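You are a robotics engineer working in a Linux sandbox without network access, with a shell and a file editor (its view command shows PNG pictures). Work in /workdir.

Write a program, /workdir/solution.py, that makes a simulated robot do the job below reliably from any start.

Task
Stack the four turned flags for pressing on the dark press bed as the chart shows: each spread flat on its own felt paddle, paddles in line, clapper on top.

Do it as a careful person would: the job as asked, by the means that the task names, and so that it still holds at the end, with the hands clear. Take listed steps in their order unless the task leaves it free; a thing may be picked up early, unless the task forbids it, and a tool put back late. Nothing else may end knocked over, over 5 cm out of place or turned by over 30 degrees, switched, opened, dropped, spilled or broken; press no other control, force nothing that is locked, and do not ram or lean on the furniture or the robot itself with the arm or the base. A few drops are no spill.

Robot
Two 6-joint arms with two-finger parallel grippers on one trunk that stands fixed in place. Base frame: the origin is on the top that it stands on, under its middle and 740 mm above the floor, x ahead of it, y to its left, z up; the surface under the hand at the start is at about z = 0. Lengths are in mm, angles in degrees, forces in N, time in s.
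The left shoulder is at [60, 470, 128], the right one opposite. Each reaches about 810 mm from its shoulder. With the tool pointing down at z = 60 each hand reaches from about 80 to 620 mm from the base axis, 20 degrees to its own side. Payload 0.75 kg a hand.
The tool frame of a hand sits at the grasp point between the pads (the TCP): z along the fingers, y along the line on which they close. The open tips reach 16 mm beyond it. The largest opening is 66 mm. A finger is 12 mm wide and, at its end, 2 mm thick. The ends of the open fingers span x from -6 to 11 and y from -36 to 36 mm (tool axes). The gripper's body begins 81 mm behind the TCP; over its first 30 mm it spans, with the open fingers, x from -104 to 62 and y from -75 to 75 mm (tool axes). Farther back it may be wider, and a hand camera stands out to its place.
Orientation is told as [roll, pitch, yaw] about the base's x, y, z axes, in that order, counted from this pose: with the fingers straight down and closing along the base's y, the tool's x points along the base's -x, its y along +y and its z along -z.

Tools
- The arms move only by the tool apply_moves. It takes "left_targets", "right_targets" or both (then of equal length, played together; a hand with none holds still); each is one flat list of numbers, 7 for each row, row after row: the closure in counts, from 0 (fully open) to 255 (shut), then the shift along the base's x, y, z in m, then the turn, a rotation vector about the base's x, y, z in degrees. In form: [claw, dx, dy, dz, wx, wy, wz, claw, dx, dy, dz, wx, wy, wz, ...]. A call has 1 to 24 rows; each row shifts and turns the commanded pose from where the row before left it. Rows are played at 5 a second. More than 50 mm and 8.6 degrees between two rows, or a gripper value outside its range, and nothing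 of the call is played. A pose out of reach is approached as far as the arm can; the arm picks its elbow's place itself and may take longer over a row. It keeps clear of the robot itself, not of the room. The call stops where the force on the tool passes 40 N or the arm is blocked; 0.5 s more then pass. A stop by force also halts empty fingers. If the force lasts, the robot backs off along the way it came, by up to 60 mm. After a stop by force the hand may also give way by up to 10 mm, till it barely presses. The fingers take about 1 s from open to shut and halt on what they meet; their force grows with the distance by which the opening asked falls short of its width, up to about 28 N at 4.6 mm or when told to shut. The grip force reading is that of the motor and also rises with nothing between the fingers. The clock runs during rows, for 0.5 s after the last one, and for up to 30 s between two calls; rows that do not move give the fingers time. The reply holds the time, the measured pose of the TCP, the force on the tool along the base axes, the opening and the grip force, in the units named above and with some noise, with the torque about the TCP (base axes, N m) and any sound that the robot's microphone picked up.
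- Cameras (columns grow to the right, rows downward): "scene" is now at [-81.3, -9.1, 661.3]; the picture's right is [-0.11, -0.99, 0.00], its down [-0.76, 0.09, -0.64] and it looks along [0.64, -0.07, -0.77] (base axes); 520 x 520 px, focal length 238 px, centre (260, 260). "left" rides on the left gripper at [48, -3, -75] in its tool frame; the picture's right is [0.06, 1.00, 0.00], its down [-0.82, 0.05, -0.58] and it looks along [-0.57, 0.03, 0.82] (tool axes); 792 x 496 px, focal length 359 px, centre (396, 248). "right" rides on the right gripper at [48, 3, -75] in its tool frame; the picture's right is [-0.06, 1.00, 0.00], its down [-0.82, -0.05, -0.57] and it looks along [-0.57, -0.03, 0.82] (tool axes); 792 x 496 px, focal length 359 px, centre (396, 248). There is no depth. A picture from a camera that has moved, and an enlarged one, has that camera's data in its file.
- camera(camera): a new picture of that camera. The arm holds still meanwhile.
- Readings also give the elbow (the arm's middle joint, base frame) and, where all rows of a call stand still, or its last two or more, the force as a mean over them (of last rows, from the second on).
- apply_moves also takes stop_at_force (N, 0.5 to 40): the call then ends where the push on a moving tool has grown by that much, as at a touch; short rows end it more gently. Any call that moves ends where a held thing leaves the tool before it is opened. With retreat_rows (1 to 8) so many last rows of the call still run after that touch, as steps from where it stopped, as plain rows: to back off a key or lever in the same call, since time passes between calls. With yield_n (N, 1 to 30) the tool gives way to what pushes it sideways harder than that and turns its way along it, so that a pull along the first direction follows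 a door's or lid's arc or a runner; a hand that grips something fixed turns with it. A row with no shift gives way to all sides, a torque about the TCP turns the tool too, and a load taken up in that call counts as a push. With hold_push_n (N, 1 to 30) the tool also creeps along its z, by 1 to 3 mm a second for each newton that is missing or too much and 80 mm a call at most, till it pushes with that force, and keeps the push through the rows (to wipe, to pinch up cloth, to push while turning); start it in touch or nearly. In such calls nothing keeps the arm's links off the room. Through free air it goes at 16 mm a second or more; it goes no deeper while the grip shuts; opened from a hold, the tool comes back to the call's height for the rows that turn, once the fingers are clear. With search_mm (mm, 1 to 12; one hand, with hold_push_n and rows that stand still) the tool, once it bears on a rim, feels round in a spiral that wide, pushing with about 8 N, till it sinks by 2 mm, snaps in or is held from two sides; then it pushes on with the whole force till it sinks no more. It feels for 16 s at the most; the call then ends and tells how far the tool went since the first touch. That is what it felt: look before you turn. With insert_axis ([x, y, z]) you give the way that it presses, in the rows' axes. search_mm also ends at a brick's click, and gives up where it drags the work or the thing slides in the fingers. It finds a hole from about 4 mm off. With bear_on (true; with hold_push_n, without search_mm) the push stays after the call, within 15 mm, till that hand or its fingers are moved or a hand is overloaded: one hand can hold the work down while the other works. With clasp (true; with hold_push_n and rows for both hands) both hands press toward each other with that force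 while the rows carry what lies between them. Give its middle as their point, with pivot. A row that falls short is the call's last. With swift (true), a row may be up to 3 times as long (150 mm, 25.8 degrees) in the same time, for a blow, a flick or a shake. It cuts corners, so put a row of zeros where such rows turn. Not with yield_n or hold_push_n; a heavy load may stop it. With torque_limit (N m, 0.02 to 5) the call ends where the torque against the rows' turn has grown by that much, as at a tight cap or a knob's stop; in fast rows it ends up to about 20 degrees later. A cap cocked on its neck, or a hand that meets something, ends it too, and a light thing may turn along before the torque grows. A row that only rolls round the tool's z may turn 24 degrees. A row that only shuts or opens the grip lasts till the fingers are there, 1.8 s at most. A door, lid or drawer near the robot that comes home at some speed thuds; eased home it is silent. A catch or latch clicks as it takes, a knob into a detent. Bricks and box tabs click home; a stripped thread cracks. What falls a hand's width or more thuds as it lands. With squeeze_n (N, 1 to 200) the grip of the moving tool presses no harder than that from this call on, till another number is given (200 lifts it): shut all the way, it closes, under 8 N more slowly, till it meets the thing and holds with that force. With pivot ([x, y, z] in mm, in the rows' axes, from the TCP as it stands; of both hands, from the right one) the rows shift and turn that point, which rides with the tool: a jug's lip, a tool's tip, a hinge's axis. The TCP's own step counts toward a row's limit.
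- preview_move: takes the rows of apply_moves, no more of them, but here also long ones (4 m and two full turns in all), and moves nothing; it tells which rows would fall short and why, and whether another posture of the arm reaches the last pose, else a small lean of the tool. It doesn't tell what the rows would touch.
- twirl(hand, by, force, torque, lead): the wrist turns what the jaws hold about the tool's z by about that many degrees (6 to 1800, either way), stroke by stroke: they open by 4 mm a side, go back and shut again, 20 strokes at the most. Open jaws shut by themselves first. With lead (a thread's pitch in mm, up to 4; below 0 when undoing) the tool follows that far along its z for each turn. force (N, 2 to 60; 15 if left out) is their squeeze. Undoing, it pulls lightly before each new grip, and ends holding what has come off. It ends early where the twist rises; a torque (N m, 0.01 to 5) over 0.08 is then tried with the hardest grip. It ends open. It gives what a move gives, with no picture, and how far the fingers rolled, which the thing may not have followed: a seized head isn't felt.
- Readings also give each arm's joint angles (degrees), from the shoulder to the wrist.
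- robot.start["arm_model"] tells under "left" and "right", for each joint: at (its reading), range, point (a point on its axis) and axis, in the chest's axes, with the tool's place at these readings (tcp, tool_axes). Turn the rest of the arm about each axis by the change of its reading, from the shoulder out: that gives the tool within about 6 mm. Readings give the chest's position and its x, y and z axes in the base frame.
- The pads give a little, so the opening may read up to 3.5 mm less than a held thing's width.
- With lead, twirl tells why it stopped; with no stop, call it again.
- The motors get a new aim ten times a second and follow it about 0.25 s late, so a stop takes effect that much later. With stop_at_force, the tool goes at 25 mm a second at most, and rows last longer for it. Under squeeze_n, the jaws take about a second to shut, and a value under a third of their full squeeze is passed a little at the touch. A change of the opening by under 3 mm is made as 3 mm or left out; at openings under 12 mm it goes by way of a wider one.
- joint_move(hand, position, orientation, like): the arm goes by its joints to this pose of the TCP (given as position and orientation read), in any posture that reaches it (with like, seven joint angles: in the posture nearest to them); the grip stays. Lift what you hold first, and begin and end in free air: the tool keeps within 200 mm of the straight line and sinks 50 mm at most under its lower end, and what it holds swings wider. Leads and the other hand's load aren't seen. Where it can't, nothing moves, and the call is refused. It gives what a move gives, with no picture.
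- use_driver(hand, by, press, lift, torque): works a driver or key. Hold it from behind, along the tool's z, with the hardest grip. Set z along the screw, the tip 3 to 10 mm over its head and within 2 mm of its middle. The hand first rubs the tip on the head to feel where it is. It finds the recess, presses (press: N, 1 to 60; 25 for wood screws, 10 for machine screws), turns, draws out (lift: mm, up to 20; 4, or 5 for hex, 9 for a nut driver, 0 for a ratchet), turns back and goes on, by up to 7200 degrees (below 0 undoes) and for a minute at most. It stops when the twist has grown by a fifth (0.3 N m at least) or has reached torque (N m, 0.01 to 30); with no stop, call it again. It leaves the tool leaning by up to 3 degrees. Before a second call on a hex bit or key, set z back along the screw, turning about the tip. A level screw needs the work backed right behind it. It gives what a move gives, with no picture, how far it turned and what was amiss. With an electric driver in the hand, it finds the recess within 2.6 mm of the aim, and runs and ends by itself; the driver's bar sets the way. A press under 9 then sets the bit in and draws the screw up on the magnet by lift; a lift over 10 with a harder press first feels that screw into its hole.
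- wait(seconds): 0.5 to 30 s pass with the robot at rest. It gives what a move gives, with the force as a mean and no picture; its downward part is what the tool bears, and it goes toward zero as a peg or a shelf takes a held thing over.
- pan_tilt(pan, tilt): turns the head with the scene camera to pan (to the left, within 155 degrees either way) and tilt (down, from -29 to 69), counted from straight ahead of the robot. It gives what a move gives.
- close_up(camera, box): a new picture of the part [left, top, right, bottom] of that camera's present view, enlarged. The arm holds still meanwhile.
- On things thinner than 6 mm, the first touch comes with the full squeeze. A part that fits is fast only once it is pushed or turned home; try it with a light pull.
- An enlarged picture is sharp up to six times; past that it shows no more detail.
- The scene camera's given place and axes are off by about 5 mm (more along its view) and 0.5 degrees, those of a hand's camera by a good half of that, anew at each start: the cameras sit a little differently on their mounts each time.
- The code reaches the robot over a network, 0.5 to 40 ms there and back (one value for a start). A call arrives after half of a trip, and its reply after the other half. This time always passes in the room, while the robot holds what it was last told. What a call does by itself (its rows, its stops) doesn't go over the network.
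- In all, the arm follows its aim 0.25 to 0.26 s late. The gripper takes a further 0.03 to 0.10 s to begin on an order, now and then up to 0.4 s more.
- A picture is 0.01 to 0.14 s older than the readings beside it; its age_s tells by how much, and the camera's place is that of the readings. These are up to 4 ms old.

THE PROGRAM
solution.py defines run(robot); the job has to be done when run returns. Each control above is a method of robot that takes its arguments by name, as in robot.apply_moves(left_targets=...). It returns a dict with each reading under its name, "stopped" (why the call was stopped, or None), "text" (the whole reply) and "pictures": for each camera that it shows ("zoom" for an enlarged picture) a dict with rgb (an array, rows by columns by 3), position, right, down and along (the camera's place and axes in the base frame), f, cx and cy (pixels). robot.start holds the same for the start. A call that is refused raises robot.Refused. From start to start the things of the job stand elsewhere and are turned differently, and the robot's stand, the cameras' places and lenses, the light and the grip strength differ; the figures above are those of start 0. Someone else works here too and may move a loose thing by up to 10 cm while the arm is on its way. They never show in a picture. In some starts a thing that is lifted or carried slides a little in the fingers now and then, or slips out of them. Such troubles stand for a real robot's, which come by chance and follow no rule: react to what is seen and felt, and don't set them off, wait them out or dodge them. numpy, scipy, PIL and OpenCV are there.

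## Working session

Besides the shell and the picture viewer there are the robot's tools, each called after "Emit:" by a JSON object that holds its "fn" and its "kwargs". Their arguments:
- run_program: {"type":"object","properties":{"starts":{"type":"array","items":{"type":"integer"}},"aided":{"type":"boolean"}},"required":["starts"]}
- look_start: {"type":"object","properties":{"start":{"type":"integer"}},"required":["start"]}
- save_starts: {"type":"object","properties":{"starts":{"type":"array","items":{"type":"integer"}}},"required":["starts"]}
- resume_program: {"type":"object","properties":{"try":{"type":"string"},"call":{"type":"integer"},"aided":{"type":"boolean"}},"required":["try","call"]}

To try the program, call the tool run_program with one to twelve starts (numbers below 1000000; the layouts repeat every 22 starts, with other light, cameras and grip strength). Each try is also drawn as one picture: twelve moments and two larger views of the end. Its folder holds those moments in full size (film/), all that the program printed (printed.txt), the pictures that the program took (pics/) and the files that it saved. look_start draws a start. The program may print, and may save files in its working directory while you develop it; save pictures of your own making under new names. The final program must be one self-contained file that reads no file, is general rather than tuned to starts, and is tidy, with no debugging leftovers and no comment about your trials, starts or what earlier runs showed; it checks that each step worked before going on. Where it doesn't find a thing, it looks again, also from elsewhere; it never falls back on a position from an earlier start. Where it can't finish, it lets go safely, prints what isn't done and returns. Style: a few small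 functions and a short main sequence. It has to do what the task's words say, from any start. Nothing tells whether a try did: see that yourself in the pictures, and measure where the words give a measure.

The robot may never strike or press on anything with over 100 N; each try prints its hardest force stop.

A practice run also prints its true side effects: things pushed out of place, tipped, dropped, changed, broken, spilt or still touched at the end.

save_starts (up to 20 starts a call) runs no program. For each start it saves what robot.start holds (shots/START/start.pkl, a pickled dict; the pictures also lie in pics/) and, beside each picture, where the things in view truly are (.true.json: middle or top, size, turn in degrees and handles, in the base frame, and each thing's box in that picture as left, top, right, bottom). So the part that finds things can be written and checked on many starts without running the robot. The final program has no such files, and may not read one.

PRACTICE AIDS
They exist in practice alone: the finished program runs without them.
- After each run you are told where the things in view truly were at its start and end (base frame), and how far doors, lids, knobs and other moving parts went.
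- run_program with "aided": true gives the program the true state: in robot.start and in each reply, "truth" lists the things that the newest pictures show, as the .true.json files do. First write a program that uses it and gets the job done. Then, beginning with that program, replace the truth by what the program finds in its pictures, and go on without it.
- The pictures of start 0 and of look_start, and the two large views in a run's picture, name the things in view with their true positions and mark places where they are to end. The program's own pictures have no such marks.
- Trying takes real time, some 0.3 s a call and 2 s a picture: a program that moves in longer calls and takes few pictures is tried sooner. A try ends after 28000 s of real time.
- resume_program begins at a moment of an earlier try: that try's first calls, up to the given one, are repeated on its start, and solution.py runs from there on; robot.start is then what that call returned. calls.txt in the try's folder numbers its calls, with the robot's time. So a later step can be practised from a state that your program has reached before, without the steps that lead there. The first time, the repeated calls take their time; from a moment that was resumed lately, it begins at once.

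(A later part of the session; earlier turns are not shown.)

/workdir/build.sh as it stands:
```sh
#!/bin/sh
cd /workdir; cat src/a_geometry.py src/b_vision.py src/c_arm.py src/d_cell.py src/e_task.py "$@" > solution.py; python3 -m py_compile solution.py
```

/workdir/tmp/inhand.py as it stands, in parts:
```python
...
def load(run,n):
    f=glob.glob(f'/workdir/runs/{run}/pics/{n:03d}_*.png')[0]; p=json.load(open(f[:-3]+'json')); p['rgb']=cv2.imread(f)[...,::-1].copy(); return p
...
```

Emit:
{"fn": "resume_program", "kwargs": {"try": "081_start21687", "call": 196, "aided": true}}

```text
start 21687: the program ran to its end; ended at 649 s after 329 calls; force stops 0; side effects: none; picture: runs/087_start21687/film.png
truly, at the start (base frame, mm): felt paddle middle [255.0, 9.0, 19.0], turned -94.0 degrees; felt paddle middle [264.0, 139.0, 19.0], turned -94.0 degrees; felt paddle middle [272.0, 268.0, 19.0], turned -94.0 degrees; felt paddle middle [282.0, 449.0, 19.0], turned 153.0 degrees; turned deer flag middle [394.0, -505.0, 1.0], its own corners [[420.0, -543.0, 1.0], [420.0, -467.0, 1.0], [320.0, -505.0, 1.0], [320.0, -505.0, 1.0]], 100% lying open; turned holly flag middle [267.0, -396.0, 1.0], its own corners [[291.0, -435.0, 1.0], [294.0, -360.0, 1.0], [194.0, -393.0, 0.0], [194.0, -393.0, 0.0]], 100% lying open; turned star flag middle [395.0, -394.0, 1.0], its own corners [[422.0, -432.0, 1.0], [421.0, -356.0, 1.0], [322.0, -394.0, 0.0], [322.0, -394.0, 0.0]], 100% lying open; turned forest flag middle [259.0, -521.0, 1.0], its own corners [[272.0, -564.0, 1.0], [296.0, -493.0, 1.0], [189.0, -499.0, 0.0], [189.0, -499.0, 0.0]], 100% lying open; wooden clapper middle [424.0, 62.0, 40.0], turned -4.0 degrees; dark press bed middle [334.0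, -222.0, 24.0], turned -166.0 degrees; blue project board middle [321.0, 100.0, 6.0], turned -94.0 degrees; pressing chart middle [621.0, 48.0, 133.0], turned -91.0 degrees
truly, at the end (base frame, mm): felt paddle middle [327.0, -223.0, 43.0], turned -76.0 degrees; felt paddle middle [329.0, -221.0, 56.0], turned -75.0 degrees; felt paddle middle [332.0, -221.0, 69.0], turned -75.0 degrees; felt paddle middle [331.0, -221.0, 82.0], turned -75.0 degrees; turned star flag middle [366.0, -209.0, 75.0], its own corners [[400.0, -239.0, 75.0], [382.0, -166.0, 75.0], [295.0, -227.0, 75.0], [295.0, -227.0, 75.0]], 100% lying open; wooden clapper middle [346.0, -215.0, 117.0], turned -76.0 degrees; dark press bed middle [334.0, -222.0, 24.0], turned -166.0 degrees
The stack is complete.
```

```bash
cd /workdir && cp final_v5.py solution.py; r=$(ls runs | tail -1); echo $r; grep -v "step\|    move\|  look\|grip change\|hold gap\|press" runs/$r/dev.txt | cut -c1-330
```

```text
087_start21687
8 t243 overview juts True
11 t243   length 0 
11 t243   length 0 
11 t243 survey stack 5 boa(320 101 0|-4 t0.0) bed(334 -223 12|14 t0.0) pad(341 -224 36|13 t0.0) dee(353 -221 47|13 t0.0) pad(341 -224 49|13 t0.0) hol(353 -221 60|13 t0.0) pad(341 -224 62|13 t0.0) pad(277 436 12|-117 t0.0) cla(425 63 12|86 t0.0) sta(399 -395 -0|112 t0.0) for(251 -519 -0|-18 t0.1)
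11 t243 clear_away paddle
11 t243 move_rigid right paddle (341 -224 62|13 t0.0) grip (-82 0 19|0 t0.0) to (282 0 12|0 t0.0)
48 t293 survey stack 0 boa(320 101 0|-4 t0.0) bed(335 -222 12|13 t0.0) hol(395 -194 60|42 t0.0) pad(382 -197 49|37 t0.0) pad(284 3 12|0 t0.0) pad(278 438 12|-117 t0.0) cla(426 65 12|86 t0.0) dee(315 -250 60|156 t0.0) sta(401 -392 0|-111 t0.0) for(253 -518 -0|-18 t0.1)
48 t293 clear_away paddle
48 t293 move_rigid right paddle (382 -197 49|37 t0.0) grip (-88 0 19|0 t12.0) to (220 182 12|90 t0.0)
84 t357 survey stack 0 boa(320 101 0|-4 t0.0) bed(333 -223 12|14 t0.0) pad(282 2 12|0 t0.0) pad(220 179 12|89 t0.0) pad(277 437 12|-117 t0.0) pad(322 -225 36|5 t0.0) cla(424 64 12|86 t0.0) dee(347 -229 47|21 t0.0) hol(225 191 23|95 t0.0) sta(391 -397 0|1 t0.0) for(250 -518 -0|-18 t0.1)
84 t357 shift_bed 42 (333 -223 12|14 t0.0)
84 t357   seated False [-20.5   0.6   0.    0.    0.   -8.6]
84 t357 inspect paddle
86 t386   seated False [-21.3  -1.3   0.    0.    0.   -8.1]
86 t386   seated False [-21.3  -1.3   0.    0.    0.   -8.1]
86 t386 move_rigid right paddle (321 -225 36|5 t0.0) grip (-82 0 19|0 t0.0) to (342 -219 36|13 t0.0)
112 t407   seated True [1.5 0.5 0.  0.  0.  0.1]
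112 t407 DONE paddle 1
112 t407   seated True [12.6 -6.1  0.   0.   0.  15.8]
112 t407 inspect deer
114 t408   length 105 (34 -2 11|17 t0.0)
114 t408   RES deer [[68, -34, 13], [50, 39, 13], [-34, -24, 13]] 1.0 51/66
114 t408   seated True [20.7 -2.2  0.   0.   0.  17.1]
114 t408   length 105 (34 -2 11|17 t0.0)
114 t408 DONE deer 2
114 t408 move_rigid right paddle (220 179 12|89 t0.0) grip (-88 0 19|0 t12.0) to (343 -217 49|13 t0.0)
144 t439   seated True [3.6 0.5 0.  0.  0.  0.1]
144 t439 DONE paddle 3
144 t439   seated True [-4.6 -6.7  0.   0.   0.   5.4]
144 t439 inspect holly
146 t441   length 120 (18 -1 11|4 t0.0)
146 t441   RES holly [[43, -38, 15], [39, 33, 18], [-57, -7, 13]] 1.0 51/66
146 t441   seated True [ 5.2 -1.4  0.   0.   0.   4.3]
146 t441   length 120 (18 -1 11|4 t0.0)
146 t441 DONE holly 4
146 t441 move_rigid right paddle (282 2 12|0 t0.0) grip (-82 0 19|0 t0.0) to (345 -215 62|15 t0.0)
173 t467   seated True [ 1.8 -0.5  0.   0.   0.  -0.4]
173 t467 DONE paddle 5
173 t467 move_flag right star (391 -397 0|1 t0.0) grip (10 0 16|90 t0.0) to (360 -212 73|14 t0.0)
200 t502   RES star [[41, -34, 14], [47, 38, 13], [-51, 1, 15]] 1.0 61/66
200 t502   seated True [-1.7  3.3  0.   0.   0.   3.7]
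200 t502   length 96 (15 4 11|2 t0.0)
200 t502 DONE star 6
200 t502 move_rigid left paddle (277 437 12|-117 t0.0) grip (-82 0 19|0 t0.0) to (282 0 12|0 t0.0)
240 t550 move_rigid right paddle (280 -1 12|-0 t0.0) grip (-82 0 19|0 t0.0) to (346 -215 75|14 t0.0)
268 t578   seated True [ 0.  -0.3  0.   0.   0.   0.2]
268 t578 DONE paddle 7
268 t578 move_flag right forest (250 -518 -0|-18 t0.1) grip (10 0 16|90 t0.0) to (358 -212 86|14 t0.0)
289 t608   RES forest [[51, -36, 14], [50, 38, 14], [-44, -2, 14]] 1.0 59/66
289 t608   seated True [4.9 0.7 0.  0.  0.  2.9]
289 t608   length 90 (22 0 11|2 t0.0)
289 t608 DONE forest 8
289 t608 move_rigid right clapper (424 64 12|86 t0.0) grip (-9 0 51|0 t35.0) to (345 -215 88|14 t0.0)
323 t644   seated True [ 4.1  0.2  0.   0.   0.  -0.5]
323 t644 DONE clapper 9
328 t648 survey stack 9 boa(320 101 0|-4 t0.0) bed(331 -221 12|13 t0.0) pad(342 -216 36|15 t0.0) dee(377 -211 47|31 t0.0) pad(345 -215 49|15 t0.0) hol(363 -212 60|19 t0.0) pad(346 -215 62|14 t0.0) sta(356 -209 73|18 t0.0) pad(345 -215 75|14 t0.0) for(362 -210 86|17 t0.0) cla(349 -214 88|14 t0.0)
329 t648 END p[ 2  2 13  1] p[ 5  1 26  1] p[ 4  1 39  1] c[ 2  3 53  0] deer? holly? star[[43, -35, 13], [45, 40, 13], [-55, 4, 13]] 1.0 forest?
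```

```bash
cd /workdir && ./build.sh && awk 'length>120' solution.py | wc -l; grep -c "LOG\|pickle" solution.py; cp solution.py final_v6.py; cp -r src src_bak_088; diff final_v5.py final_v6.py
```

```text
0
0
618a619
> CHART_FOOT = 185                    # how far ahead of the board's middle the chart may begin
732a734
>         self.suspect = None    # the layer below which something was seen to jut out
771c773
<         """Whether the last picture shows felt or light wood beside the stack, where the bed should be bare."""
---
>         """Whether the last picture shows felt or light wood close beside the stack, where none should be."""
774,776c776,784
<         view, points = self.last_view, grid(raised(self.bed.pose, 24), 86, 86, 2)
<         shown = view.shows(points, [Thing(thing.kind, thing.pose, ROOMY_PADDLE) if thing.kind == "paddle" else thing
<                                     for thing in self.besides(self.bed)])
---
>         view, floor, points = self.last_view, [self.board, self.bed], grid(self.bed.pose, 220, 220, 2)
>         points[..., 2], bare = ground(floor, points)
>         roomy = {one: Thing(one.kind, one.pose, ROOMY_PADDLE if one.kind == "paddle" else None) for one in self.things}
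>         hidden = np.any([roomy[thing].hides(view.eye, points) for thing in self.stack], 0)
>         on_bed, on_table = points[..., 2] > 20, points[..., 2] < 1
>         shown = np.all([on_bed | cv2.dilate(np.uint8(hidden), np.ones((25, 25))), view.shows(points, roomy.values()),
>                         ground(floor, points, margin=5)[0] == ground(floor, points, margin=-8)[0],
>                         apply(inv(self.board.pose), points)[..., 0] < CHART_FOOT,
>                         *(norm(points - thing.place, axis=2) > 75 for thing in self.loose)], 0)
780,782c788,796
<         colours = colours - np.median(colours[shown], 0) + COLOURS["bed"]
<         unlike = [norm(colours - COLOURS[name], axis=2) for name in ("bed", "felt", "wood")]
<         return np.count_nonzero(patches(shown & (np.argmin(unlike, 0) > 0))) > 90
---
>         colours = colours - np.median((colours - bare)[shown], 0)
>         felt, wood = (norm(colours - COLOURS[name], axis=2) < norm(colours - bare, axis=2) for name in ("felt", "wood"))
>         return np.count_nonzero(patches(shown & (felt & (on_bed | on_table) | wood & ~on_table))) > 90
> 
>     def upset(self):
>         """Whether something has been seen to jut out below a layer that is still on the stack."""
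>         if self.suspect not in self.stack and self.juts_out():
>             self.suspect = self.top
>         return self.suspect in self.stack
810c824
<         stack, heap, upset = list(self.stack), list(self.loose), self.juts_out()
---
>         stack, heap, upset = list(self.stack), list(self.loose), self.upset()
1037c1051
<     return y.max() < 530 and (x - z / 5 < np.where(abs(y) < 260, 185, 290)).all() and all(
---
>     return y.max() < 530 and (x - z / 5 < np.where(abs(y) < 260, CHART_FOOT, 290)).all() and all(
1324c1338
<     return cell.put_aside < 5 and cell.juts_out()
---
>     return cell.upset() and cell.put_aside < 5
1451c1465
<         print("A paddle is out of line." if cell.juts_out() else "The stack is complete.")
---
>         print("A paddle is out of line." if cell.upset() else "The stack is complete.")
```

Emit:
{"fn": "run_program", "kwargs": {"starts": [23012,23125,23238,23351,23464,23577,23690,23803,23916,24029,24142,24255]}}

```text
start 23012: the program ran to its end; ended at 431 s after 351 calls; force stops 0; side effects: none; picture: runs/088_start23012/film.png
truly, at the start (base frame, mm): felt paddle middle [277.0, -47.0, 19.0], turned -91.0 degrees; felt paddle middle [278.0, 83.0, 19.0], turned -91.0 degrees; felt paddle middle [280.0, 213.0, 19.0], turned -91.0 degrees; felt paddle middle [266.0, 360.0, 19.0], turned -91.0 degrees; turned deer flag middle [394.0, -505.0, 1.0], its own corners [[420.0, -543.0, 1.0], [420.0, -467.0, 1.0], [320.0, -505.0, 1.0], [320.0, -505.0, 1.0]], 100% lying open; turned holly flag middle [267.0, -396.0, 1.0], its own corners [[291.0, -435.0, 1.0], [295.0, -360.0, 1.0], [194.0, -393.0, 0.0], [194.0, -393.0, 0.0]], 100% lying open; turned star flag middle [395.0, -394.0, 1.0], its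 own corners [[422.0, -432.0, 1.0], [421.0, -356.0, 1.0], [322.0, -394.0, 0.0], [322.0, -394.0, 0.0]], 100% lying open; turned forest flag middle [259.0, -521.0, 1.0], its own corners [[272.0, -564.0, 1.0], [296.0, -493.0, 1.0], [189.0, -499.0, 0.0], [189.0, -499.0, 0.0]], 100% lying open; wooden clapper middle [429.0, -49.0, 40.0], turned -172.0 degrees; dark press bed middle [319.0, -324.0, 22.0], turned 22.0 degrees
truly, at the end (base frame, mm): felt paddle middle [306.0, -292.0, 41.0], turned -80.0 degrees; felt paddle middle [306.0, -291.0, 55.0], turned -79.0 degrees; felt paddle middle [305.0, -292.0, 68.0], turned -80.0 degrees; felt paddle middle [305.0, -292.0, 81.0], turned -80.0 degrees; wooden clapper middle [320.0, -285.0, 116.0], turned 100.0 degrees; dark press bed middle [316.0, -284.0, 23.0], turned 12.0 degrees
The stack is complete.

start 23125: the program ran to its end; ended at 504 s after 388 calls; force stops 0; side effects: none; picture: runs/088_start23125/film.png
truly, at the start (base frame, mm): felt paddle middle [286.0, -41.0, 19.0], turned -91.0 degrees; felt paddle middle [287.0, 89.0, 19.0], turned -91.0 degrees; felt paddle middle [228.0, 219.0, 19.0], turned 83.0 degrees; felt paddle middle [247.0, 400.0, 19.0], turned 5.0 degrees; turned deer flag middle [394.0, -505.0, 1.0], its own corners [[420.0, -543.0, 1.0], [420.0, -467.0, 1.0], [320.0, -505.0, 1.0], [320.0, -505.0, 1.0]], 100% lying open; turned holly flag middle [267.0, -396.0, 1.0], its own corners [[291.0, -435.0, 1.0], [294.0, -360.0, 1.0], [194.0, -393.0, 0.0], [194.0, -393.0, 0.0]], 100% lying open; turned star flag middle [395.0, -394.0, 1.0], its own corners [[422.0, -432.0, 1.0], [421.0, -356.0, 1.0], [322.0, -394.0, 0.0], [322.0, -394.0, 0.0]], 100% lying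 open; turned forest flag middle [259.0, -521.0, 1.0], its own corners [[272.0, -564.0, 1.0], [296.0, -493.0, 1.0], [189.0, -499.0, 0.0], [189.0, -499.0, 0.0]], 100% lying open; wooden clapper middle [451.0, 117.0, 40.0], turned 83.0 degrees; dark press bed middle [315.0, -247.0, 24.0], turned 14.0 degrees; blue project board middle [347.0, 53.0, 6.0], turned -91.0 degrees; pressing chart middle [625.0, 50.0, 133.0], turned -90.0 degrees
truly, at the end (base frame, mm): felt paddle middle [310.0, -249.0, 43.0], turned -76.0 degrees; felt paddle middle [307.0, -247.0, 56.0], turned -75.0 degrees; felt paddle middle [307.0, -247.0, 69.0], turned -76.0 degrees; felt paddle middle [306.0, -245.0, 82.0], turned -75.0 degrees; wooden clapper middle [320.0, -240.0, 117.0], turned -75.0 degrees; dark press bed middle [315.0, -247.0, 24.0], turned 14.0 degrees
Looking again: the right arm was stopped: stopped in row 6 (right hand): the held thing left the tool; the commanded pose is now the measured one
Looking again: the right arm was stopped: stopped in row 6 (right hand): the held thing left the tool; the commanded pose is now the measured one
The stack is complete.

start 23238: the program ran to its end; ended at 398 s after 317 calls; force stops 0; side effects: none; picture: runs/088_start23238/film.png
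truly, at the start (base frame, mm): felt paddle middle [276.0, -53.0, 19.0], turned -90.0 degrees; felt paddle middle [277.0, 77.0, 19.0], turned -90.0 degrees; felt paddle middle [251.0, 212.0, 19.0], turned -99.0 degrees; felt paddle middle [283.0, 382.0, 19.0], turned -10.0 degrees; turned deer flag middle [394.0, -505.0, 1.0], its own corners [[420.0, -543.0, 1.0], [420.0, -467.0, 1.0], [320.0, -505.0, 1.0], [320.0, -505.0, 1.0]], 100% lying open; turned holly flag middle [267.0, -396.0, 1.0], its own corners [[291.0, -435.0, 1.0], [294.0, -360.0, 1.0], [193.0, -393.0, 0.0], [193.0, -393.0, 0.0]], 100% lying open; turned star flag middle [395.0, -394.0, 1.0], its own corners [[422.0, -432.0, 1.0], [420.0, -356.0, 1.0], [322.0, -394.0, 0.0], [322.0, -394.0, 0.0]], 100% lying open; turned forest flag middle [259.0, -521.0, 1.0], its own corners [[272.0, -565.0, 1.0], [295.0, -493.0, 1.0], [189.0, -500.0, 0.0], [189.0, -500.0, 0.0]], 100% lying open; wooden clapper middle [441.0, 11.0, 40.0], turned 0.0 degrees; dark press bed middle [321.0, -282.0, 24.0], turned 159.0 degrees; blue project board middle [337.0, 42.0, 6.0], turned -90.0 degrees; pressing chart middle [624.0, 35.0, 133.0], turned -91.0 degrees
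truly, at the end (base frame, mm): felt paddle middle [325.0, -245.0, 43.0], turned -112.0 degrees; felt paddle middle [324.0, -244.0, 56.0], turned -111.0 degrees; felt paddle middle [324.0, -242.0, 69.0], turned -111.0 degrees; felt paddle middle [323.0, -240.0, 82.0], turned -111.0 degrees; wooden clapper middle [343.0, -247.0, 117.0], turned 69.0 degrees; dark press bed middle [332.0, -249.0, 24.0], turned 158.0 degrees
The stack is complete.

start 23351: the program ran to its end; ended at 458 s after 381 calls; force stops 0; side effects: none; picture: runs/088_start23351/film.png
truly, at the start (base frame, mm): felt paddle middle [288.0, -34.0, 19.0], turned -90.0 degrees; felt paddle middle [287.0, 96.0, 19.0], turned -90.0 degrees; felt paddle middle [286.0, 226.0, 19.0], turned -90.0 degrees; felt paddle middle [277.0, 405.0, 19.0], turned -150.0 degrees; turned deer flag middle [394.0, -505.0, 1.0], its own corners [[420.0, -543.0, 1.0], [420.0, -467.0, 1.0], [320.0, -505.0, 1.0], [320.0, -505.0, 1.0]], 100% lying open; turned holly flag middle [267.0, -396.0, 1.0], its own corners [[291.0, -435.0, 1.0], [294.0, -360.0, 1.0], [193.0, -393.0, 0.0], [193.0, -393.0, 0.0]], 100% lying open; turned star flag middle [395.0, -394.0, 1.0], its own corners [[422.0, -432.0, 1.0], [420.0, -356.0, 1.0], [322.0, -394.0, 0.0], [322.0, -394.0, 0.0]], 100% lying open; turned forest flag middle [259.0, -521.0, 1.0], its own corners [[272.0, -565.0, 1.0], [295.0, -493.0, 1.0], [189.0, -500.0, 0.0], [189.0, -500.0, 0.0]], 100% lying open; wooden clapper middle [452.0, 32.0, 40.0], turned 0.0 degrees; dark press bed middle [321.0, -222.0, 24.0], turned 11.0 degrees
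truly, at the end (base frame, mm): felt paddle middle [315.0, -223.0, 43.0], turned -79.0 degrees; felt paddle middle [315.0, -222.0, 56.0], turned -78.0 degrees; felt paddle middle [314.0, -222.0, 69.0], turned -78.0 degrees; felt paddle middle [313.0, -222.0, 82.0], turned -77.0 degrees; wooden clapper middle [330.0, -214.0, 117.0], turned -77.0 degrees; dark press bed middle [321.0, -222.0, 24.0], turned 11.0 degrees
Looking again: the right arm was stopped: stopped in row 4 (right hand): the held thing left the tool; the commanded pose is now the measured one
Looking again: the fingers didn't get hold of the paddle
Looking again: the right arm was stopped: stopped in row 4 (right hand): the held thing left the tool; the commanded pose is now the measured one
The stack is complete.

start 23464: the program ran to its end; ended at 480 s after 395 calls; force stops 0; side effects: none; picture: runs/088_start23464/film.png
truly, at the start (base frame, mm): felt paddle middle [278.0, -59.0, 19.0], turned -89.0 degrees; felt paddle middle [275.0, 71.0, 19.0], turned -89.0 degrees; felt paddle middle [273.0, 201.0, 19.0], turned -89.0 degrees; felt paddle middle [245.0, 357.0, 19.0], turned -55.0 degrees; turned deer flag middle [394.0, -505.0, 1.0], its own corners [[420.0, -543.0, 1.0], [420.0, -467.0, 1.0], [320.0, -505.0, 1.0], [320.0, -505.0, 1.0]], 100% lying open; turned holly flag middle [267.0, -396.0, 1.0], its own corners [[291.0, -435.0, 1.0], [294.0, -360.0, 1.0], [194.0, -393.0, 0.0], [194.0, -393.0, 0.0]], 100% lying open; turned star flag middle [395.0, -394.0, 1.0], its own corners [[422.0, -432.0, 1.0], [421.0, -356.0, 1.0], [322.0, -394.0, 0.0], [322.0, -394.0, 0.0]], 100% lying open; turned forest flag middle [259.0, -521.0, 1.0], its own corners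 [[272.0, -564.0, 1.0], [296.0, -493.0, 1.0], [189.0, -499.0, 0.0], [189.0, -499.0, 0.0]], 100% lying open; wooden clapper middle [433.0, 92.0, 40.0], turned 85.0 degrees; dark press bed middle [312.0, -238.0, 24.0], turned -89.0 degrees
truly, at the end (base frame, mm): felt paddle middle [303.0, -239.0, 43.0], turned -88.0 degrees; felt paddle middle [304.0, -240.0, 56.0], turned -89.0 degrees; felt paddle middle [302.0, -240.0, 69.0], turned -89.0 degrees; felt paddle middle [303.0, -239.0, 82.0], turned -89.0 degrees; turned forest flag middle [347.0, -239.0, 88.0], its own corners [[376.0, -274.0, 88.0], [371.0, -199.0, 88.0], [275.0, -244.0, 88.0], [275.0, -244.0, 88.0]], 100% lying open; wooden clapper middle [319.0, -238.0, 117.0], turned -89.0 degrees; dark press bed middle [312.0, -238.0, 24.0], turned -89.0 degrees
Looking again: the fingers didn't get hold of the paddle
Looking again: the left arm was stopped: stopped in row 6 (left hand): the held thing left the tool; the commanded pose is now the measured one
The stack is complete.

start 23577: the program ran to its end; ended at 452 s after 350 calls; force stops 0; side effects: none; picture: runs/088_start23577/film.png
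truly, at the start (base frame, mm): felt paddle middle [236.0, -48.0, 19.0], turned -87.0 degrees; felt paddle middle [271.0, 86.0, 19.0], turned -92.0 degrees; felt paddle middle [276.0, 216.0, 19.0], turned -92.0 degrees; felt paddle middle [292.0, 377.0, 19.0], turned 39.0 degrees; turned deer flag middle [394.0, -505.0, 1.0], its own corners [[420.0, -543.0, 1.0], [420.0, -467.0, 1.0], [320.0, -505.0, 1.0], [320.0, -505.0, 1.0]], 100% lying open; turned holly flag middle [267.0, -396.0, 1.0], its own corners [[291.0, -435.0, 1.0], [294.0, -360.0, 1.0], [194.0, -393.0, 0.0], [194.0, -393.0, 0.0]], 100% lying open; turned star flag middle [395.0, -394.0, 1.0], its own corners [[422.0, -432.0, 1.0], [421.0, -356.0, 1.0], [322.0, -394.0, 0.0], [322.0, -394.0, 0.0]], 100% lying open; turned forest flag middle [259.0, -521.0, 1.0], its own corners [[272.0, -564.0, 1.0], [296.0, -493.0, 1.0], [189.0, -499.0, 0.0], [189.0, -499.0, 0.0]], 100% lying open; wooden clapper middle [434.0, 15.0, 40.0], turned -2.0 degrees; dark press bed middle [312.0, -268.0, 24.0], turned -69.0 degrees
truly, at the end (base frame, mm): felt paddle middle [295.0, -234.0, 43.0], turned -69.0 degrees; felt paddle middle [296.0, -233.0, 56.0], turned -68.0 degrees; felt paddle middle [293.0, -235.0, 69.0], turned -68.0 degrees; felt paddle middle [295.0, -234.0, 82.0], turned -68.0 degrees; turned forest flag middle [352.0, -213.0, 88.0], its own corners [[382.0, -244.0, 88.0], [371.0, -172.0, 88.0], [281.0, -226.0, 88.0], [281.0, -226.0, 88.0]], 100% lying open; wooden clapper middle [309.0, -223.0, 117.0], turned -67.0 degrees; dark press bed middle [300.0, -231.0, 24.0], turned -69.0 degrees
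Looking again: the fingers didn't get hold of the clapper
The stack is complete.

start 23690: the program ran to its end; ended at 482 s after 400 calls; force stops 0; side effects: none; picture: runs/088_start23690/film.png
truly, at the start (base frame, mm): felt paddle middle [273.0, -59.0, 19.0], turned -88.0 degrees; felt paddle middle [198.0, 92.0, 19.0], turned -91.0 degrees; felt paddle middle [266.0, 201.0, 19.0], turned -88.0 degrees; felt paddle middle [262.0, 331.0, 19.0], turned -88.0 degrees; turned deer flag middle [394.0, -505.0, 1.0], its own corners [[420.0, -543.0, 1.0], [420.0, -467.0, 1.0], [320.0, -505.0, 1.0], [320.0, -505.0, 1.0]], 100% lying open; turned holly flag middle [267.0, -396.0, 1.0], its own corners [[291.0, -435.0, 1.0], [294.0, -360.0, 1.0], [194.0, -393.0, 0.0], [194.0, -393.0, 0.0]], 100% lying open; turned star flag middle [395.0, -394.0, 1.0], its own corners [[422.0, -432.0, 1.0], [421.0, -356.0, 1.0], [322.0, -394.0, 0.0], [322.0, -394.0, 0.0]], 100% lying open; turned forest flag middle [259.0, -521.0, 1.0], its own corners [[272.0, -564.0, 1.0], [296.0, -493.0, 1.0], [189.0, -499.0, 0.0], [189.0, -499.0, 0.0]], 100% lying open; wooden clapper middle [436.0, 11.0, 40.0], turned 2.0 degrees; dark press bed middle [322.0, -312.0, 23.0], turned -103.0 degrees; pressing chart middle [619.0, 114.0, 133.0], turned -88.0 degrees
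truly, at the end (base frame, mm): felt paddle middle [310.0, -277.0, 42.0], turned -96.0 degrees; felt paddle middle [310.0, -277.0, 55.0], turned -96.0 degrees; felt paddle middle [310.0, -275.0, 68.0], turned -95.0 degrees; felt paddle middle [309.0, -274.0, 81.0], turned -95.0 degrees; wooden clapper middle [333.0, -273.0, 116.0], turned 85.0 degrees; dark press bed middle [319.0, -275.0, 23.0], turned -95.0 degrees
Looking again: the bed is not where it seemed to be
The stack is complete.

start 23803: the program ran to its end; ended at 403 s after 345 calls; force stops 0; side effects: none; picture: runs/088_start23803/film.png
truly, at the start (base frame, mm): felt paddle middle [282.0, -54.0, 19.0], turned -89.0 degrees; felt paddle middle [280.0, 76.0, 19.0], turned -89.0 degrees; felt paddle middle [278.0, 206.0, 19.0], turned -89.0 degrees; felt paddle middle [272.0, 371.0, 19.0], turned 33.0 degrees; turned deer flag middle [394.0, -505.0, 1.0], its own corners [[420.0, -543.0, 1.0], [420.0, -467.0, 1.0], [320.0, -505.0, 1.0], [320.0, -505.0, 1.0]], 100% lying open; turned holly flag middle [267.0, -396.0, 1.0], its own corners [[291.0, -435.0, 1.0], [294.0, -360.0, 1.0], [193.0, -393.0, 0.0], [193.0, -393.0, 0.0]], 100% lying open; turned star flag middle [395.0, -394.0, 1.0], its own corners [[422.0, -432.0, 1.0], [420.0, -356.0, 1.0], [322.0, -394.0, 0.0], [322.0, -394.0, 0.0]], 100% lying open; turned forest flag middle [259.0, -521.0, 1.0], its own corners [[272.0, -565.0, 1.0], [295.0, -493.0, 1.0], [189.0, -500.0, 0.0], [189.0, -500.0, 0.0]], 100% lying open; wooden clapper middle [431.0, 189.0, 40.0], turned -3.0 degrees; dark press bed middle [357.0, -228.0, 24.0], turned 171.0 degrees; blue project board middle [341.0, 43.0, 6.0], turned -89.0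 degrees; pressing chart middle [627.0, 23.0, 133.0], turned -90.0 degrees
truly, at the end (base frame, mm): felt paddle middle [350.0, -227.0, 43.0], turned -99.0 degrees; felt paddle middle [350.0, -227.0, 56.0], turned -99.0 degrees; felt paddle middle [351.0, -226.0, 69.0], turned -99.0 degrees; felt paddle middle [350.0, -225.0, 82.0], turned -99.0 degrees; turned forest flag middle [392.0, -229.0, 88.0], its own corners [[413.0, -269.0, 88.0], [422.0, -195.0, 88.0], [321.0, -221.0, 88.0], [321.0, -221.0, 88.0]], 100% lying open; wooden clapper middle [368.0, -229.0, 117.0], turned -98.0 degrees; dark press bed middle [357.0, -228.0, 24.0], turned 171.0 degrees
The stack is complete.

start 23916: the program ran to its end; ended at 379 s after 321 calls; force stops 0; side effects: none; picture: runs/088_start23916/film.png
truly, at the start (base frame, mm): felt paddle middle [210.0, -53.0, 19.0], turned 84.0 degrees; felt paddle middle [281.0, 72.0, 19.0], turned -91.0 degrees; felt paddle middle [258.0, 206.0, 19.0], turned -77.0 degrees; felt paddle middle [218.0, 374.0, 19.0], turned -81.0 degrees; turned deer flag middle [394.0, -505.0, 1.0], its own corners [[420.0, -543.0, 1.0], [420.0, -467.0, 1.0], [320.0, -505.0, 1.0], [320.0, -505.0, 1.0]], 100% lying open; turned holly flag middle [267.0, -396.0, 1.0], its own corners [[291.0, -435.0, 1.0], [294.0, -360.0, 1.0], [193.0, -393.0, 0.0], [193.0, -393.0, 0.0]], 100% lying open; turned star flag middle [395.0, -394.0, 1.0], its own corners [[422.0, -432.0, 1.0], [420.0, -356.0, 1.0], [322.0, -394.0, 0.0], [322.0, -394.0, 0.0]], 100% lying open; turned forest flag middle [259.0, -521.0, 1.0], its own corners [[272.0, -565.0, 1.0], [295.0, -493.0, 1.0], [189.0, -500.0, 0.0], [189.0, -500.0, 0.0]], 100%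 lying open; wooden clapper middle [445.0, 3.0, 40.0], turned -1.0 degrees; dark press bed middle [326.0, -260.0, 24.0], turned 49.0 degrees
truly, at the end (base frame, mm): felt paddle middle [319.0, -259.0, 43.0], turned -132.0 degrees; felt paddle middle [320.0, -257.0, 56.0], turned -132.0 degrees; felt paddle middle [320.0, -256.0, 70.0], turned -134.0 degrees; felt paddle middle [322.0, -253.0, 83.0], turned -133.0 degrees; wooden clapper middle [336.0, -265.0, 118.0], turned 47.0 degrees; dark press bed middle [326.0, -260.0, 24.0], turned 49.0 degrees
The stack is complete.

start 24029: the program ran to its end; ended at 474 s after 397 calls; force stops 0; side effects: none; picture: runs/088_start24029/film.png
truly, at the start (base frame, mm): felt paddle middle [283.0, -87.0, 19.0], turned -111.0 degrees; felt paddle middle [286.0, 65.0, 19.0], turned -90.0 degrees; felt paddle middle [287.0, 195.0, 19.0], turned -90.0 degrees; felt paddle middle [287.0, 325.0, 19.0], turned -90.0 degrees; turned deer flag middle [394.0, -505.0, 1.0], its own corners [[420.0, -543.0, 1.0], [420.0, -467.0, 1.0], [320.0, -505.0, 1.0], [320.0, -505.0, 1.0]], 100% lying open; turned star flag middle [395.0, -394.0, 1.0], its own corners [[422.0, -432.0, 1.0], [420.0, -356.0, 1.0], [322.0, -394.0, 0.0], [322.0, -394.0, 0.0]], 100% lying open; turned forest flag middle [259.0, -521.0, 1.0], its own corners [[272.0, -565.0, 1.0], [295.0, -493.0, 1.0], [189.0, -500.0, 0.0], [189.0, -500.0, 0.0]], 100% lying open; wooden clapper middle [451.0, 56.0, 40.0], turned -101.0 degrees; dark press bed middle [311.0, -313.0, 23.0], turned -87.0 degrees
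truly, at the end (base frame, mm): felt paddle middle [306.0, -288.0, 42.0], turned -90.0 degrees; felt paddle middle [306.0, -289.0, 55.0], turned -91.0 degrees; felt paddle middle [307.0, -288.0, 68.0], turned -91.0 degrees; felt paddle middle [306.0, -287.0, 81.0], turned -91.0 degrees; wooden clapper middle [322.0, -287.0, 116.0], turned 89.0 degrees; dark press bed middle [315.0, -283.0, 23.0], turned -90.0 degrees
The stack is complete.

start 24142: the program ran to its end; ended at 438 s after 353 calls; force stops 0; side effects: none; picture: runs/088_start24142/film.png
truly, at the start (base frame, mm): felt paddle middle [283.0, -28.0, 19.0], turned -91.0 degrees; felt paddle middle [285.0, 102.0, 19.0], turned -91.0 degrees; felt paddle middle [285.0, 256.0, 19.0], turned 100.0 degrees; felt paddle middle [217.0, 442.0, 19.0], turned 166.0 degrees; turned deer flag middle [394.0, -505.0, 1.0], its own corners [[420.0, -543.0, 1.0], [420.0, -467.0, 1.0], [320.0, -505.0, 1.0], [320.0, -505.0, 1.0]], 100% lying open; turned holly flag middle [267.0, -396.0, 1.0], its own corners [[291.0, -435.0, 1.0], [294.0, -360.0, 1.0], [193.0, -393.0, 0.0], [193.0, -393.0, 0.0]], 100% lying open; turned star flag middle [395.0, -394.0, 1.0], its own corners [[422.0, -432.0, 1.0], [420.0, -356.0, 1.0], [322.0, -394.0, 0.0], [322.0, -394.0, 0.0]], 100% lying open; turned forest flag middle [259.0, -521.0, 1.0], its own corners [[272.0, -565.0, 1.0], [295.0, -493.0, 1.0], [189.0, -500.0, 0.0], [189.0, -500.0, 0.0]], 100% lying open; wooden clapper middle [449.0, 34.0, 40.0], turned -1.0 degrees; dark press bed middle [325.0, -221.0, 24.0], turned -11.0 degrees
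truly, at the end (base frame, mm): felt paddle middle [318.0, -220.0, 43.0], turned -101.0 degrees; felt paddle middle [318.0, -221.0, 56.0], turned -102.0 degrees; felt paddle middle [317.0, -219.0, 69.0], turned -103.0 degrees; felt paddle middle [316.0, -222.0, 82.0], turned -103.0 degrees; turned forest flag middle [361.0, -233.0, 88.0], its own corners [[377.0, -276.0, 88.0], [395.0, -203.0, 88.0], [290.0, -218.0, 88.0], [290.0, -218.0, 88.0]], 100% lying open; wooden clapper middle [332.0, -223.0, 117.0], turned 77.0 degrees; dark press bed middle [325.0, -221.0, 24.0], turned -11.0 degrees
Looking again: the paddle has slipped in the fingers
While putting back: the paddle has slipped in the fingers
The stack is complete.

start 24255: the program ran to its end; ended at 437 s after 366 calls; force stops 0; side effects: none; picture: runs/088_start24255/film.png
truly, at the start (base frame, mm): felt paddle middle [282.0, -35.0, 19.0], turned -90.0 degrees; felt paddle middle [281.0, 95.0, 19.0], turned -90.0 degrees; felt paddle middle [280.0, 225.0, 19.0], turned -90.0 degrees; felt paddle middle [266.0, 403.0, 19.0], turned 99.0 degrees; turned deer flag middle [394.0, -505.0, 1.0], its own corners [[420.0, -543.0, 1.0], [420.0, -467.0, 1.0], [320.0, -505.0, 1.0], [320.0, -505.0, 1.0]], 100% lying open; turned holly flag middle [267.0, -396.0, 1.0], its own corners [[291.0, -435.0, 1.0], [294.0, -360.0, 1.0], [193.0, -393.0, 0.0], [193.0, -393.0, 0.0]], 100% lying open; turned star flag middle [395.0, -394.0, 1.0], its own corners [[422.0, -432.0, 1.0], [420.0, -356.0, 1.0], [322.0, -394.0, 0.0], [322.0, -394.0, 0.0]], 100% lying open; turned forest flag middle [259.0, -521.0, 1.0], its own corners [[272.0, -565.0, 1.0], [295.0, -493.0, 1.0], [189.0, -500.0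, 0.0], [189.0, -500.0, 0.0]], 100% lying open; wooden clapper middle [444.0, 132.0, 40.0], turned -2.0 degrees; dark press bed middle [319.0, -247.0, 24.0], turned -101.0 degrees; blue project board middle [341.0, 60.0, 6.0], turned -90.0 degrees; pressing chart middle [625.0, 95.0, 133.0], turned -92.0 degrees
truly, at the end (base frame, mm): felt paddle middle [311.0, -245.0, 43.0], turned -101.0 degrees; felt paddle middle [312.0, -242.0, 56.0], turned -99.0 degrees; felt paddle middle [313.0, -240.0, 69.0], turned -99.0 degrees; felt paddle middle [312.0, -238.0, 82.0], turned -99.0 degrees; wooden clapper middle [331.0, -247.0, 117.0], turned -99.0 degrees; dark press bed middle [320.0, -247.0, 24.0], turned -101.0 degrees
Looking again: the right arm was stopped: stopped in row 11 (right hand): the held thing left the tool; the commanded pose is now the measured one
The stack is complete.
```

```bash
cd /workdir && cmp solution.py final_v6.py && cmp solution.py runs/088_start23012/solution.py && echo same; python3 tmp/layers.py 150 088_start23012:305:-292:-80 088_start23125:307:-247:-76 088_start23238:324:-243:-111 088_start23351:314:-222:-78 088_start23464:303:-239:-89 088_start23577:295:-234:-68; cp tmp/a.png tmp/a1.png; python3 tmp/layers.py 150 088_start23690:310:-276:-96 088_start23803:350:-226:-99 088_start23916:320:-256:-133 088_start24029:306:-288:-91 088_start24142:317:-220:-102 088_start24255:312:-241:-99; cp tmp/a.png tmp/a2.png
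```

```text
same
```

View /workdir/tmp/a1.png

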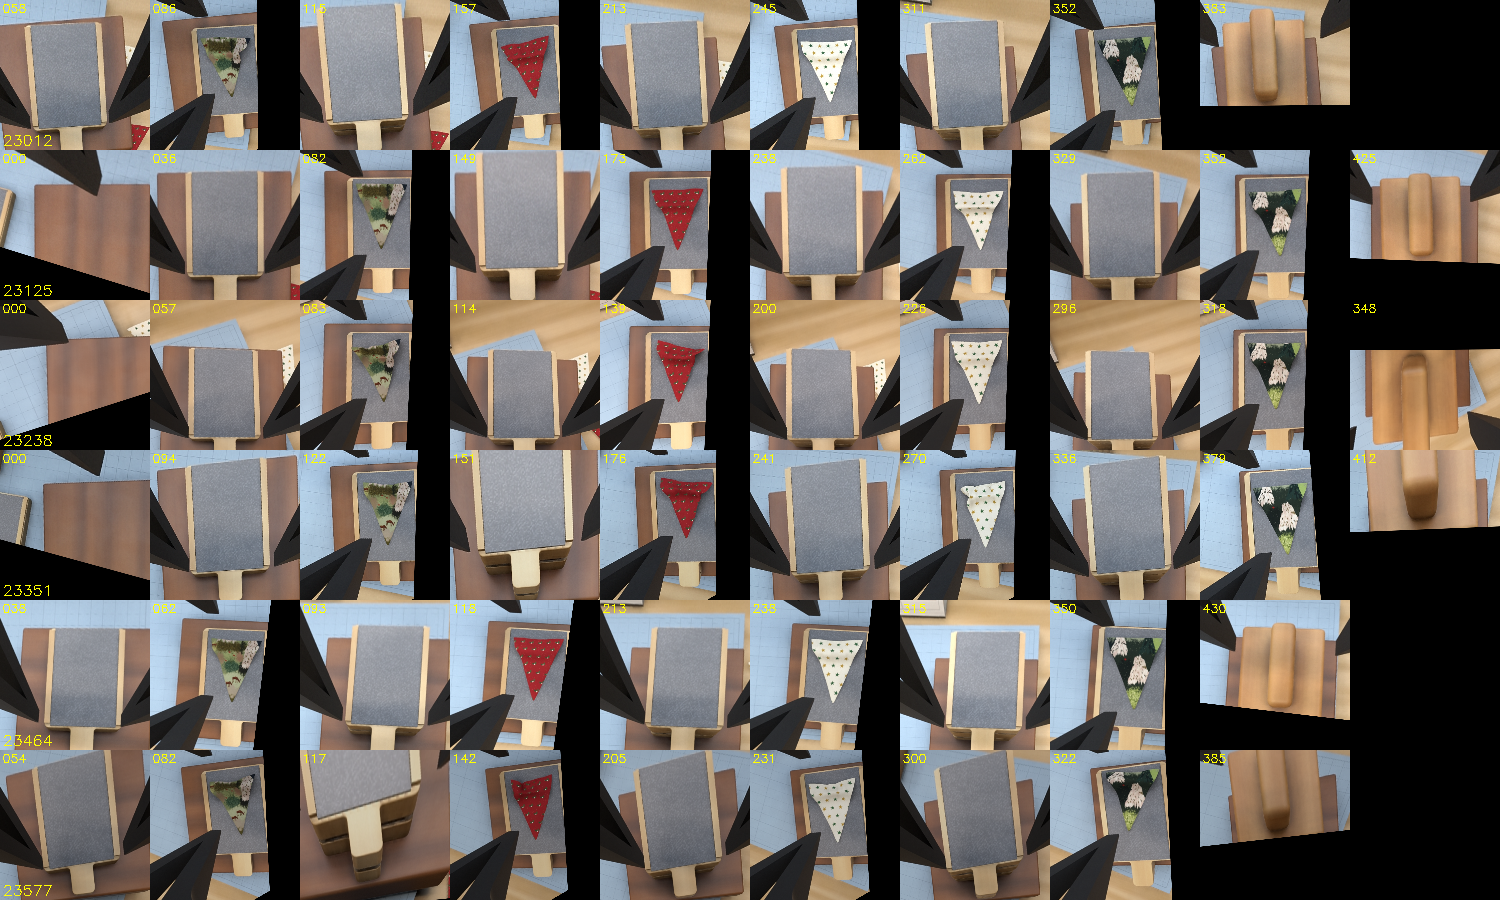

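View /workdir/tmp/a2.png

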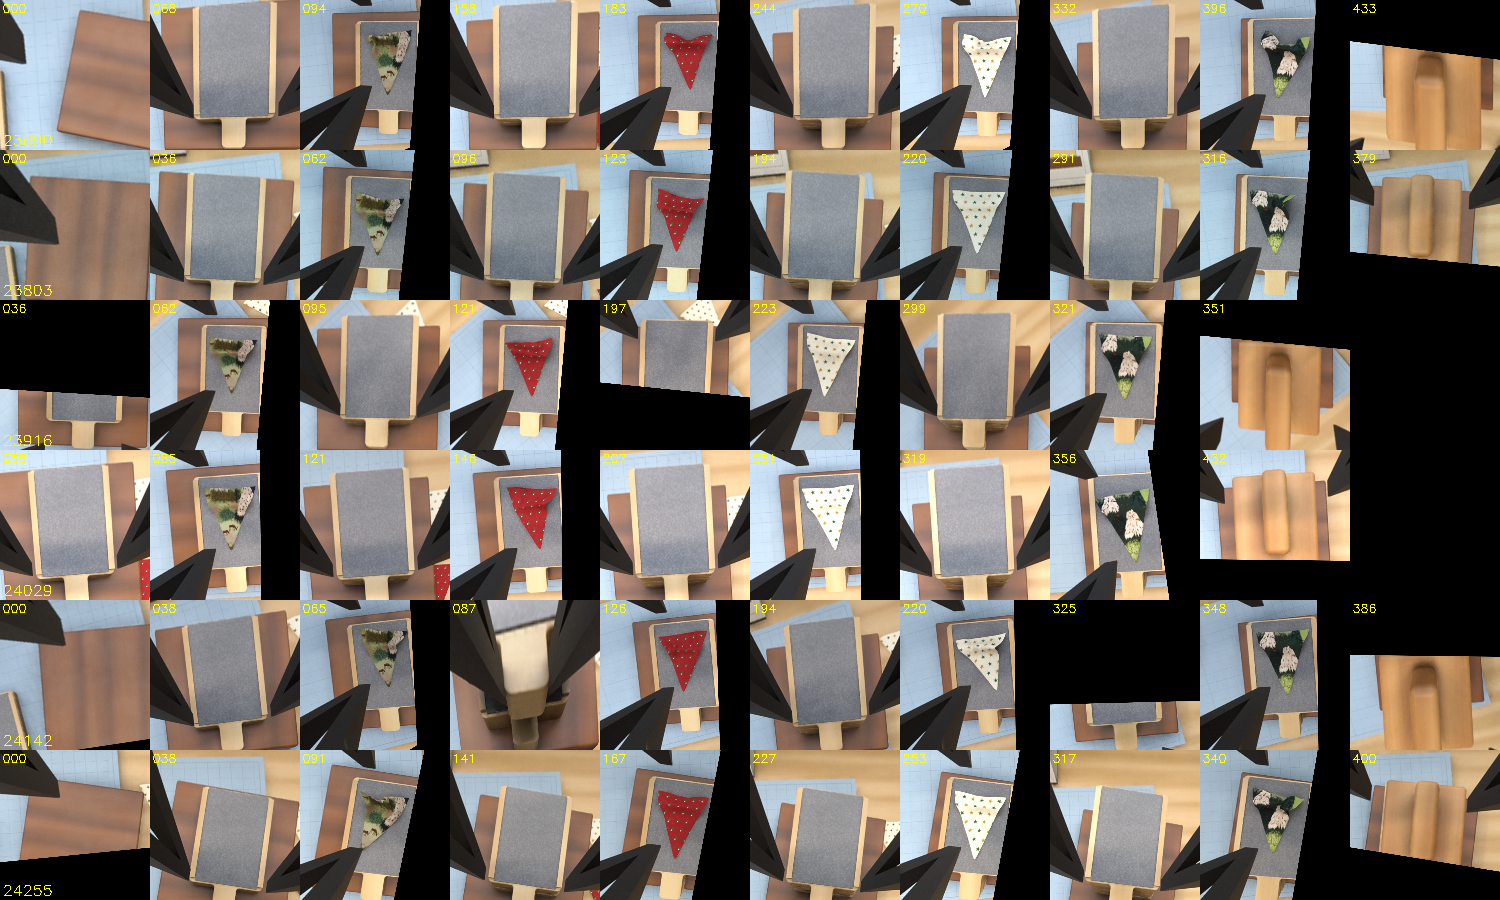

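```bash
cd /workdir && python3 - <<'E'
import glob,cv2,json,numpy as np
rows=[]
for s in (23125,23351,23464,24255):
    F=sorted(glob.glob(f'runs/088_start{s}/pics/*.png'),key=lambda f:int(f.split('/')[-1].split('_')[0])); ims=[]
    for i,f in enumerate(F[:-3]):
        if i>6 and 'zoom' not in f and 'scene' not in f and 'zoom' in F[i+1]:
            a=cv2.imread(f); tips=a[230:300,370:420].mean()
            z=json.load(open(f[:-3]+'json'))['position']
            im=cv2.resize(a,(200,125)); ov=cv2.resize(np.hstack([cv2.imread(g) for g in F[i+1:i+4]])[:,200:1400],(200,87))
            cv2.putText(im,f'{s} {f.split("/")[-1][:5]} z{z[2]:.0f}',(2,12),0,.4,(0,255,255),1); ims.append(np.vstack([im,ov]))
    rows.append(ims)
n=max(map(len,rows)); cv2.imwrite('tmp/a.png',np.vstack([np.hstack(r+[r[0]*0]*(n-len(r))) for r in rows]))
E
grep -n "#" solution.py | grep -iE "start [0-9]|trial|earlier|debug|todo|run [0-9]"; grep -nE "open\(|import |truth" solution.py; cmp solution.py final_v6.py && echo final
```

```text
6:from itertools import product
8:import cv2
9:import numpy as np
10:from numpy.linalg import inv, norm
11:from scipy.linalg import block_diag
final
```

View /workdir/tmp/a.png

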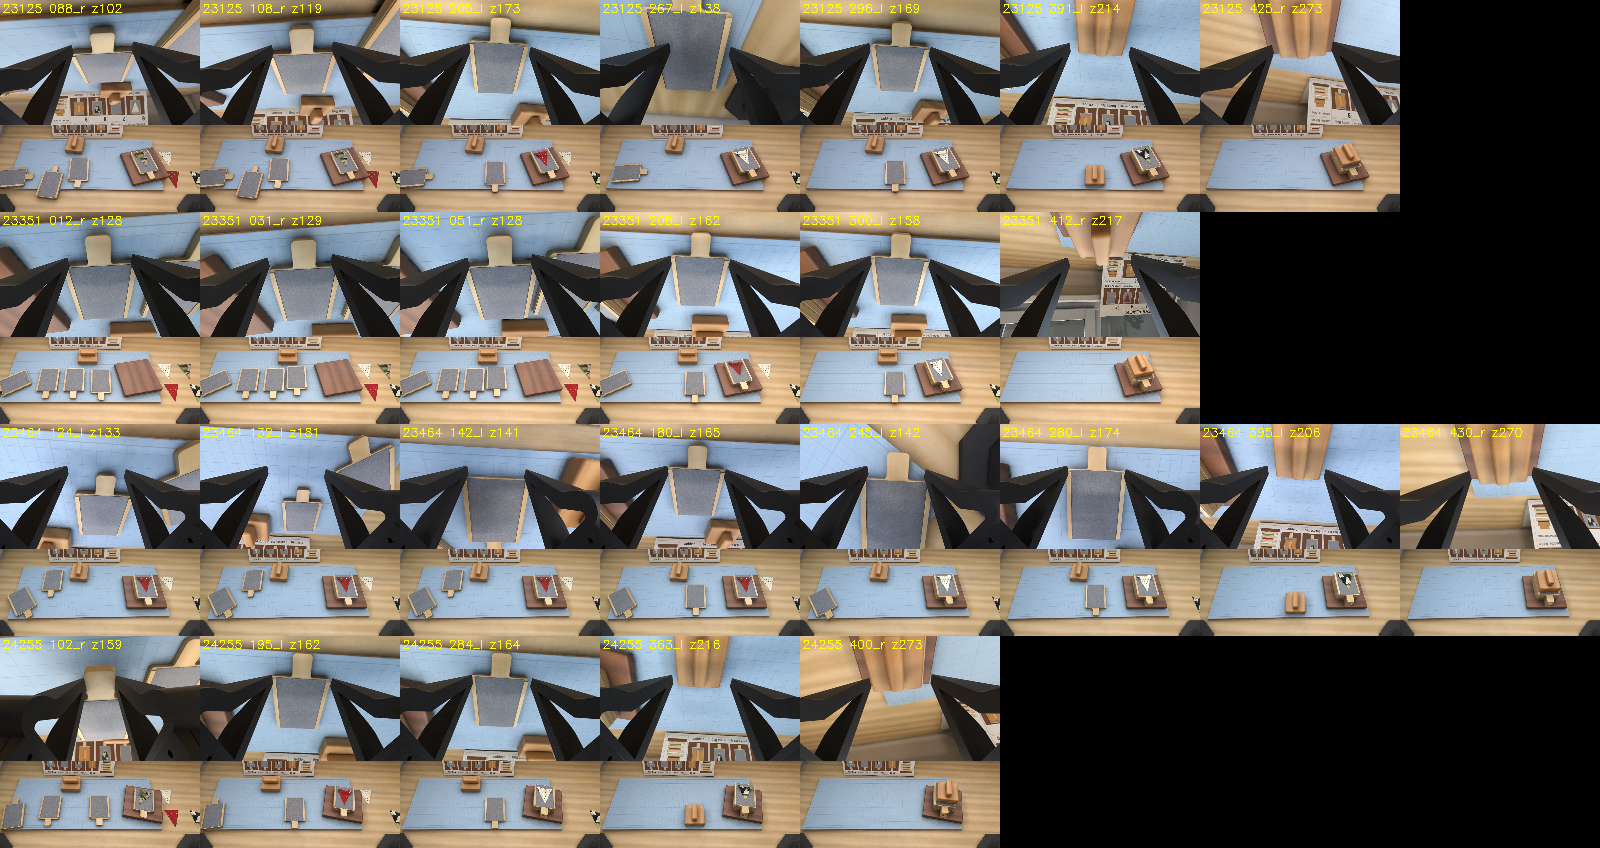

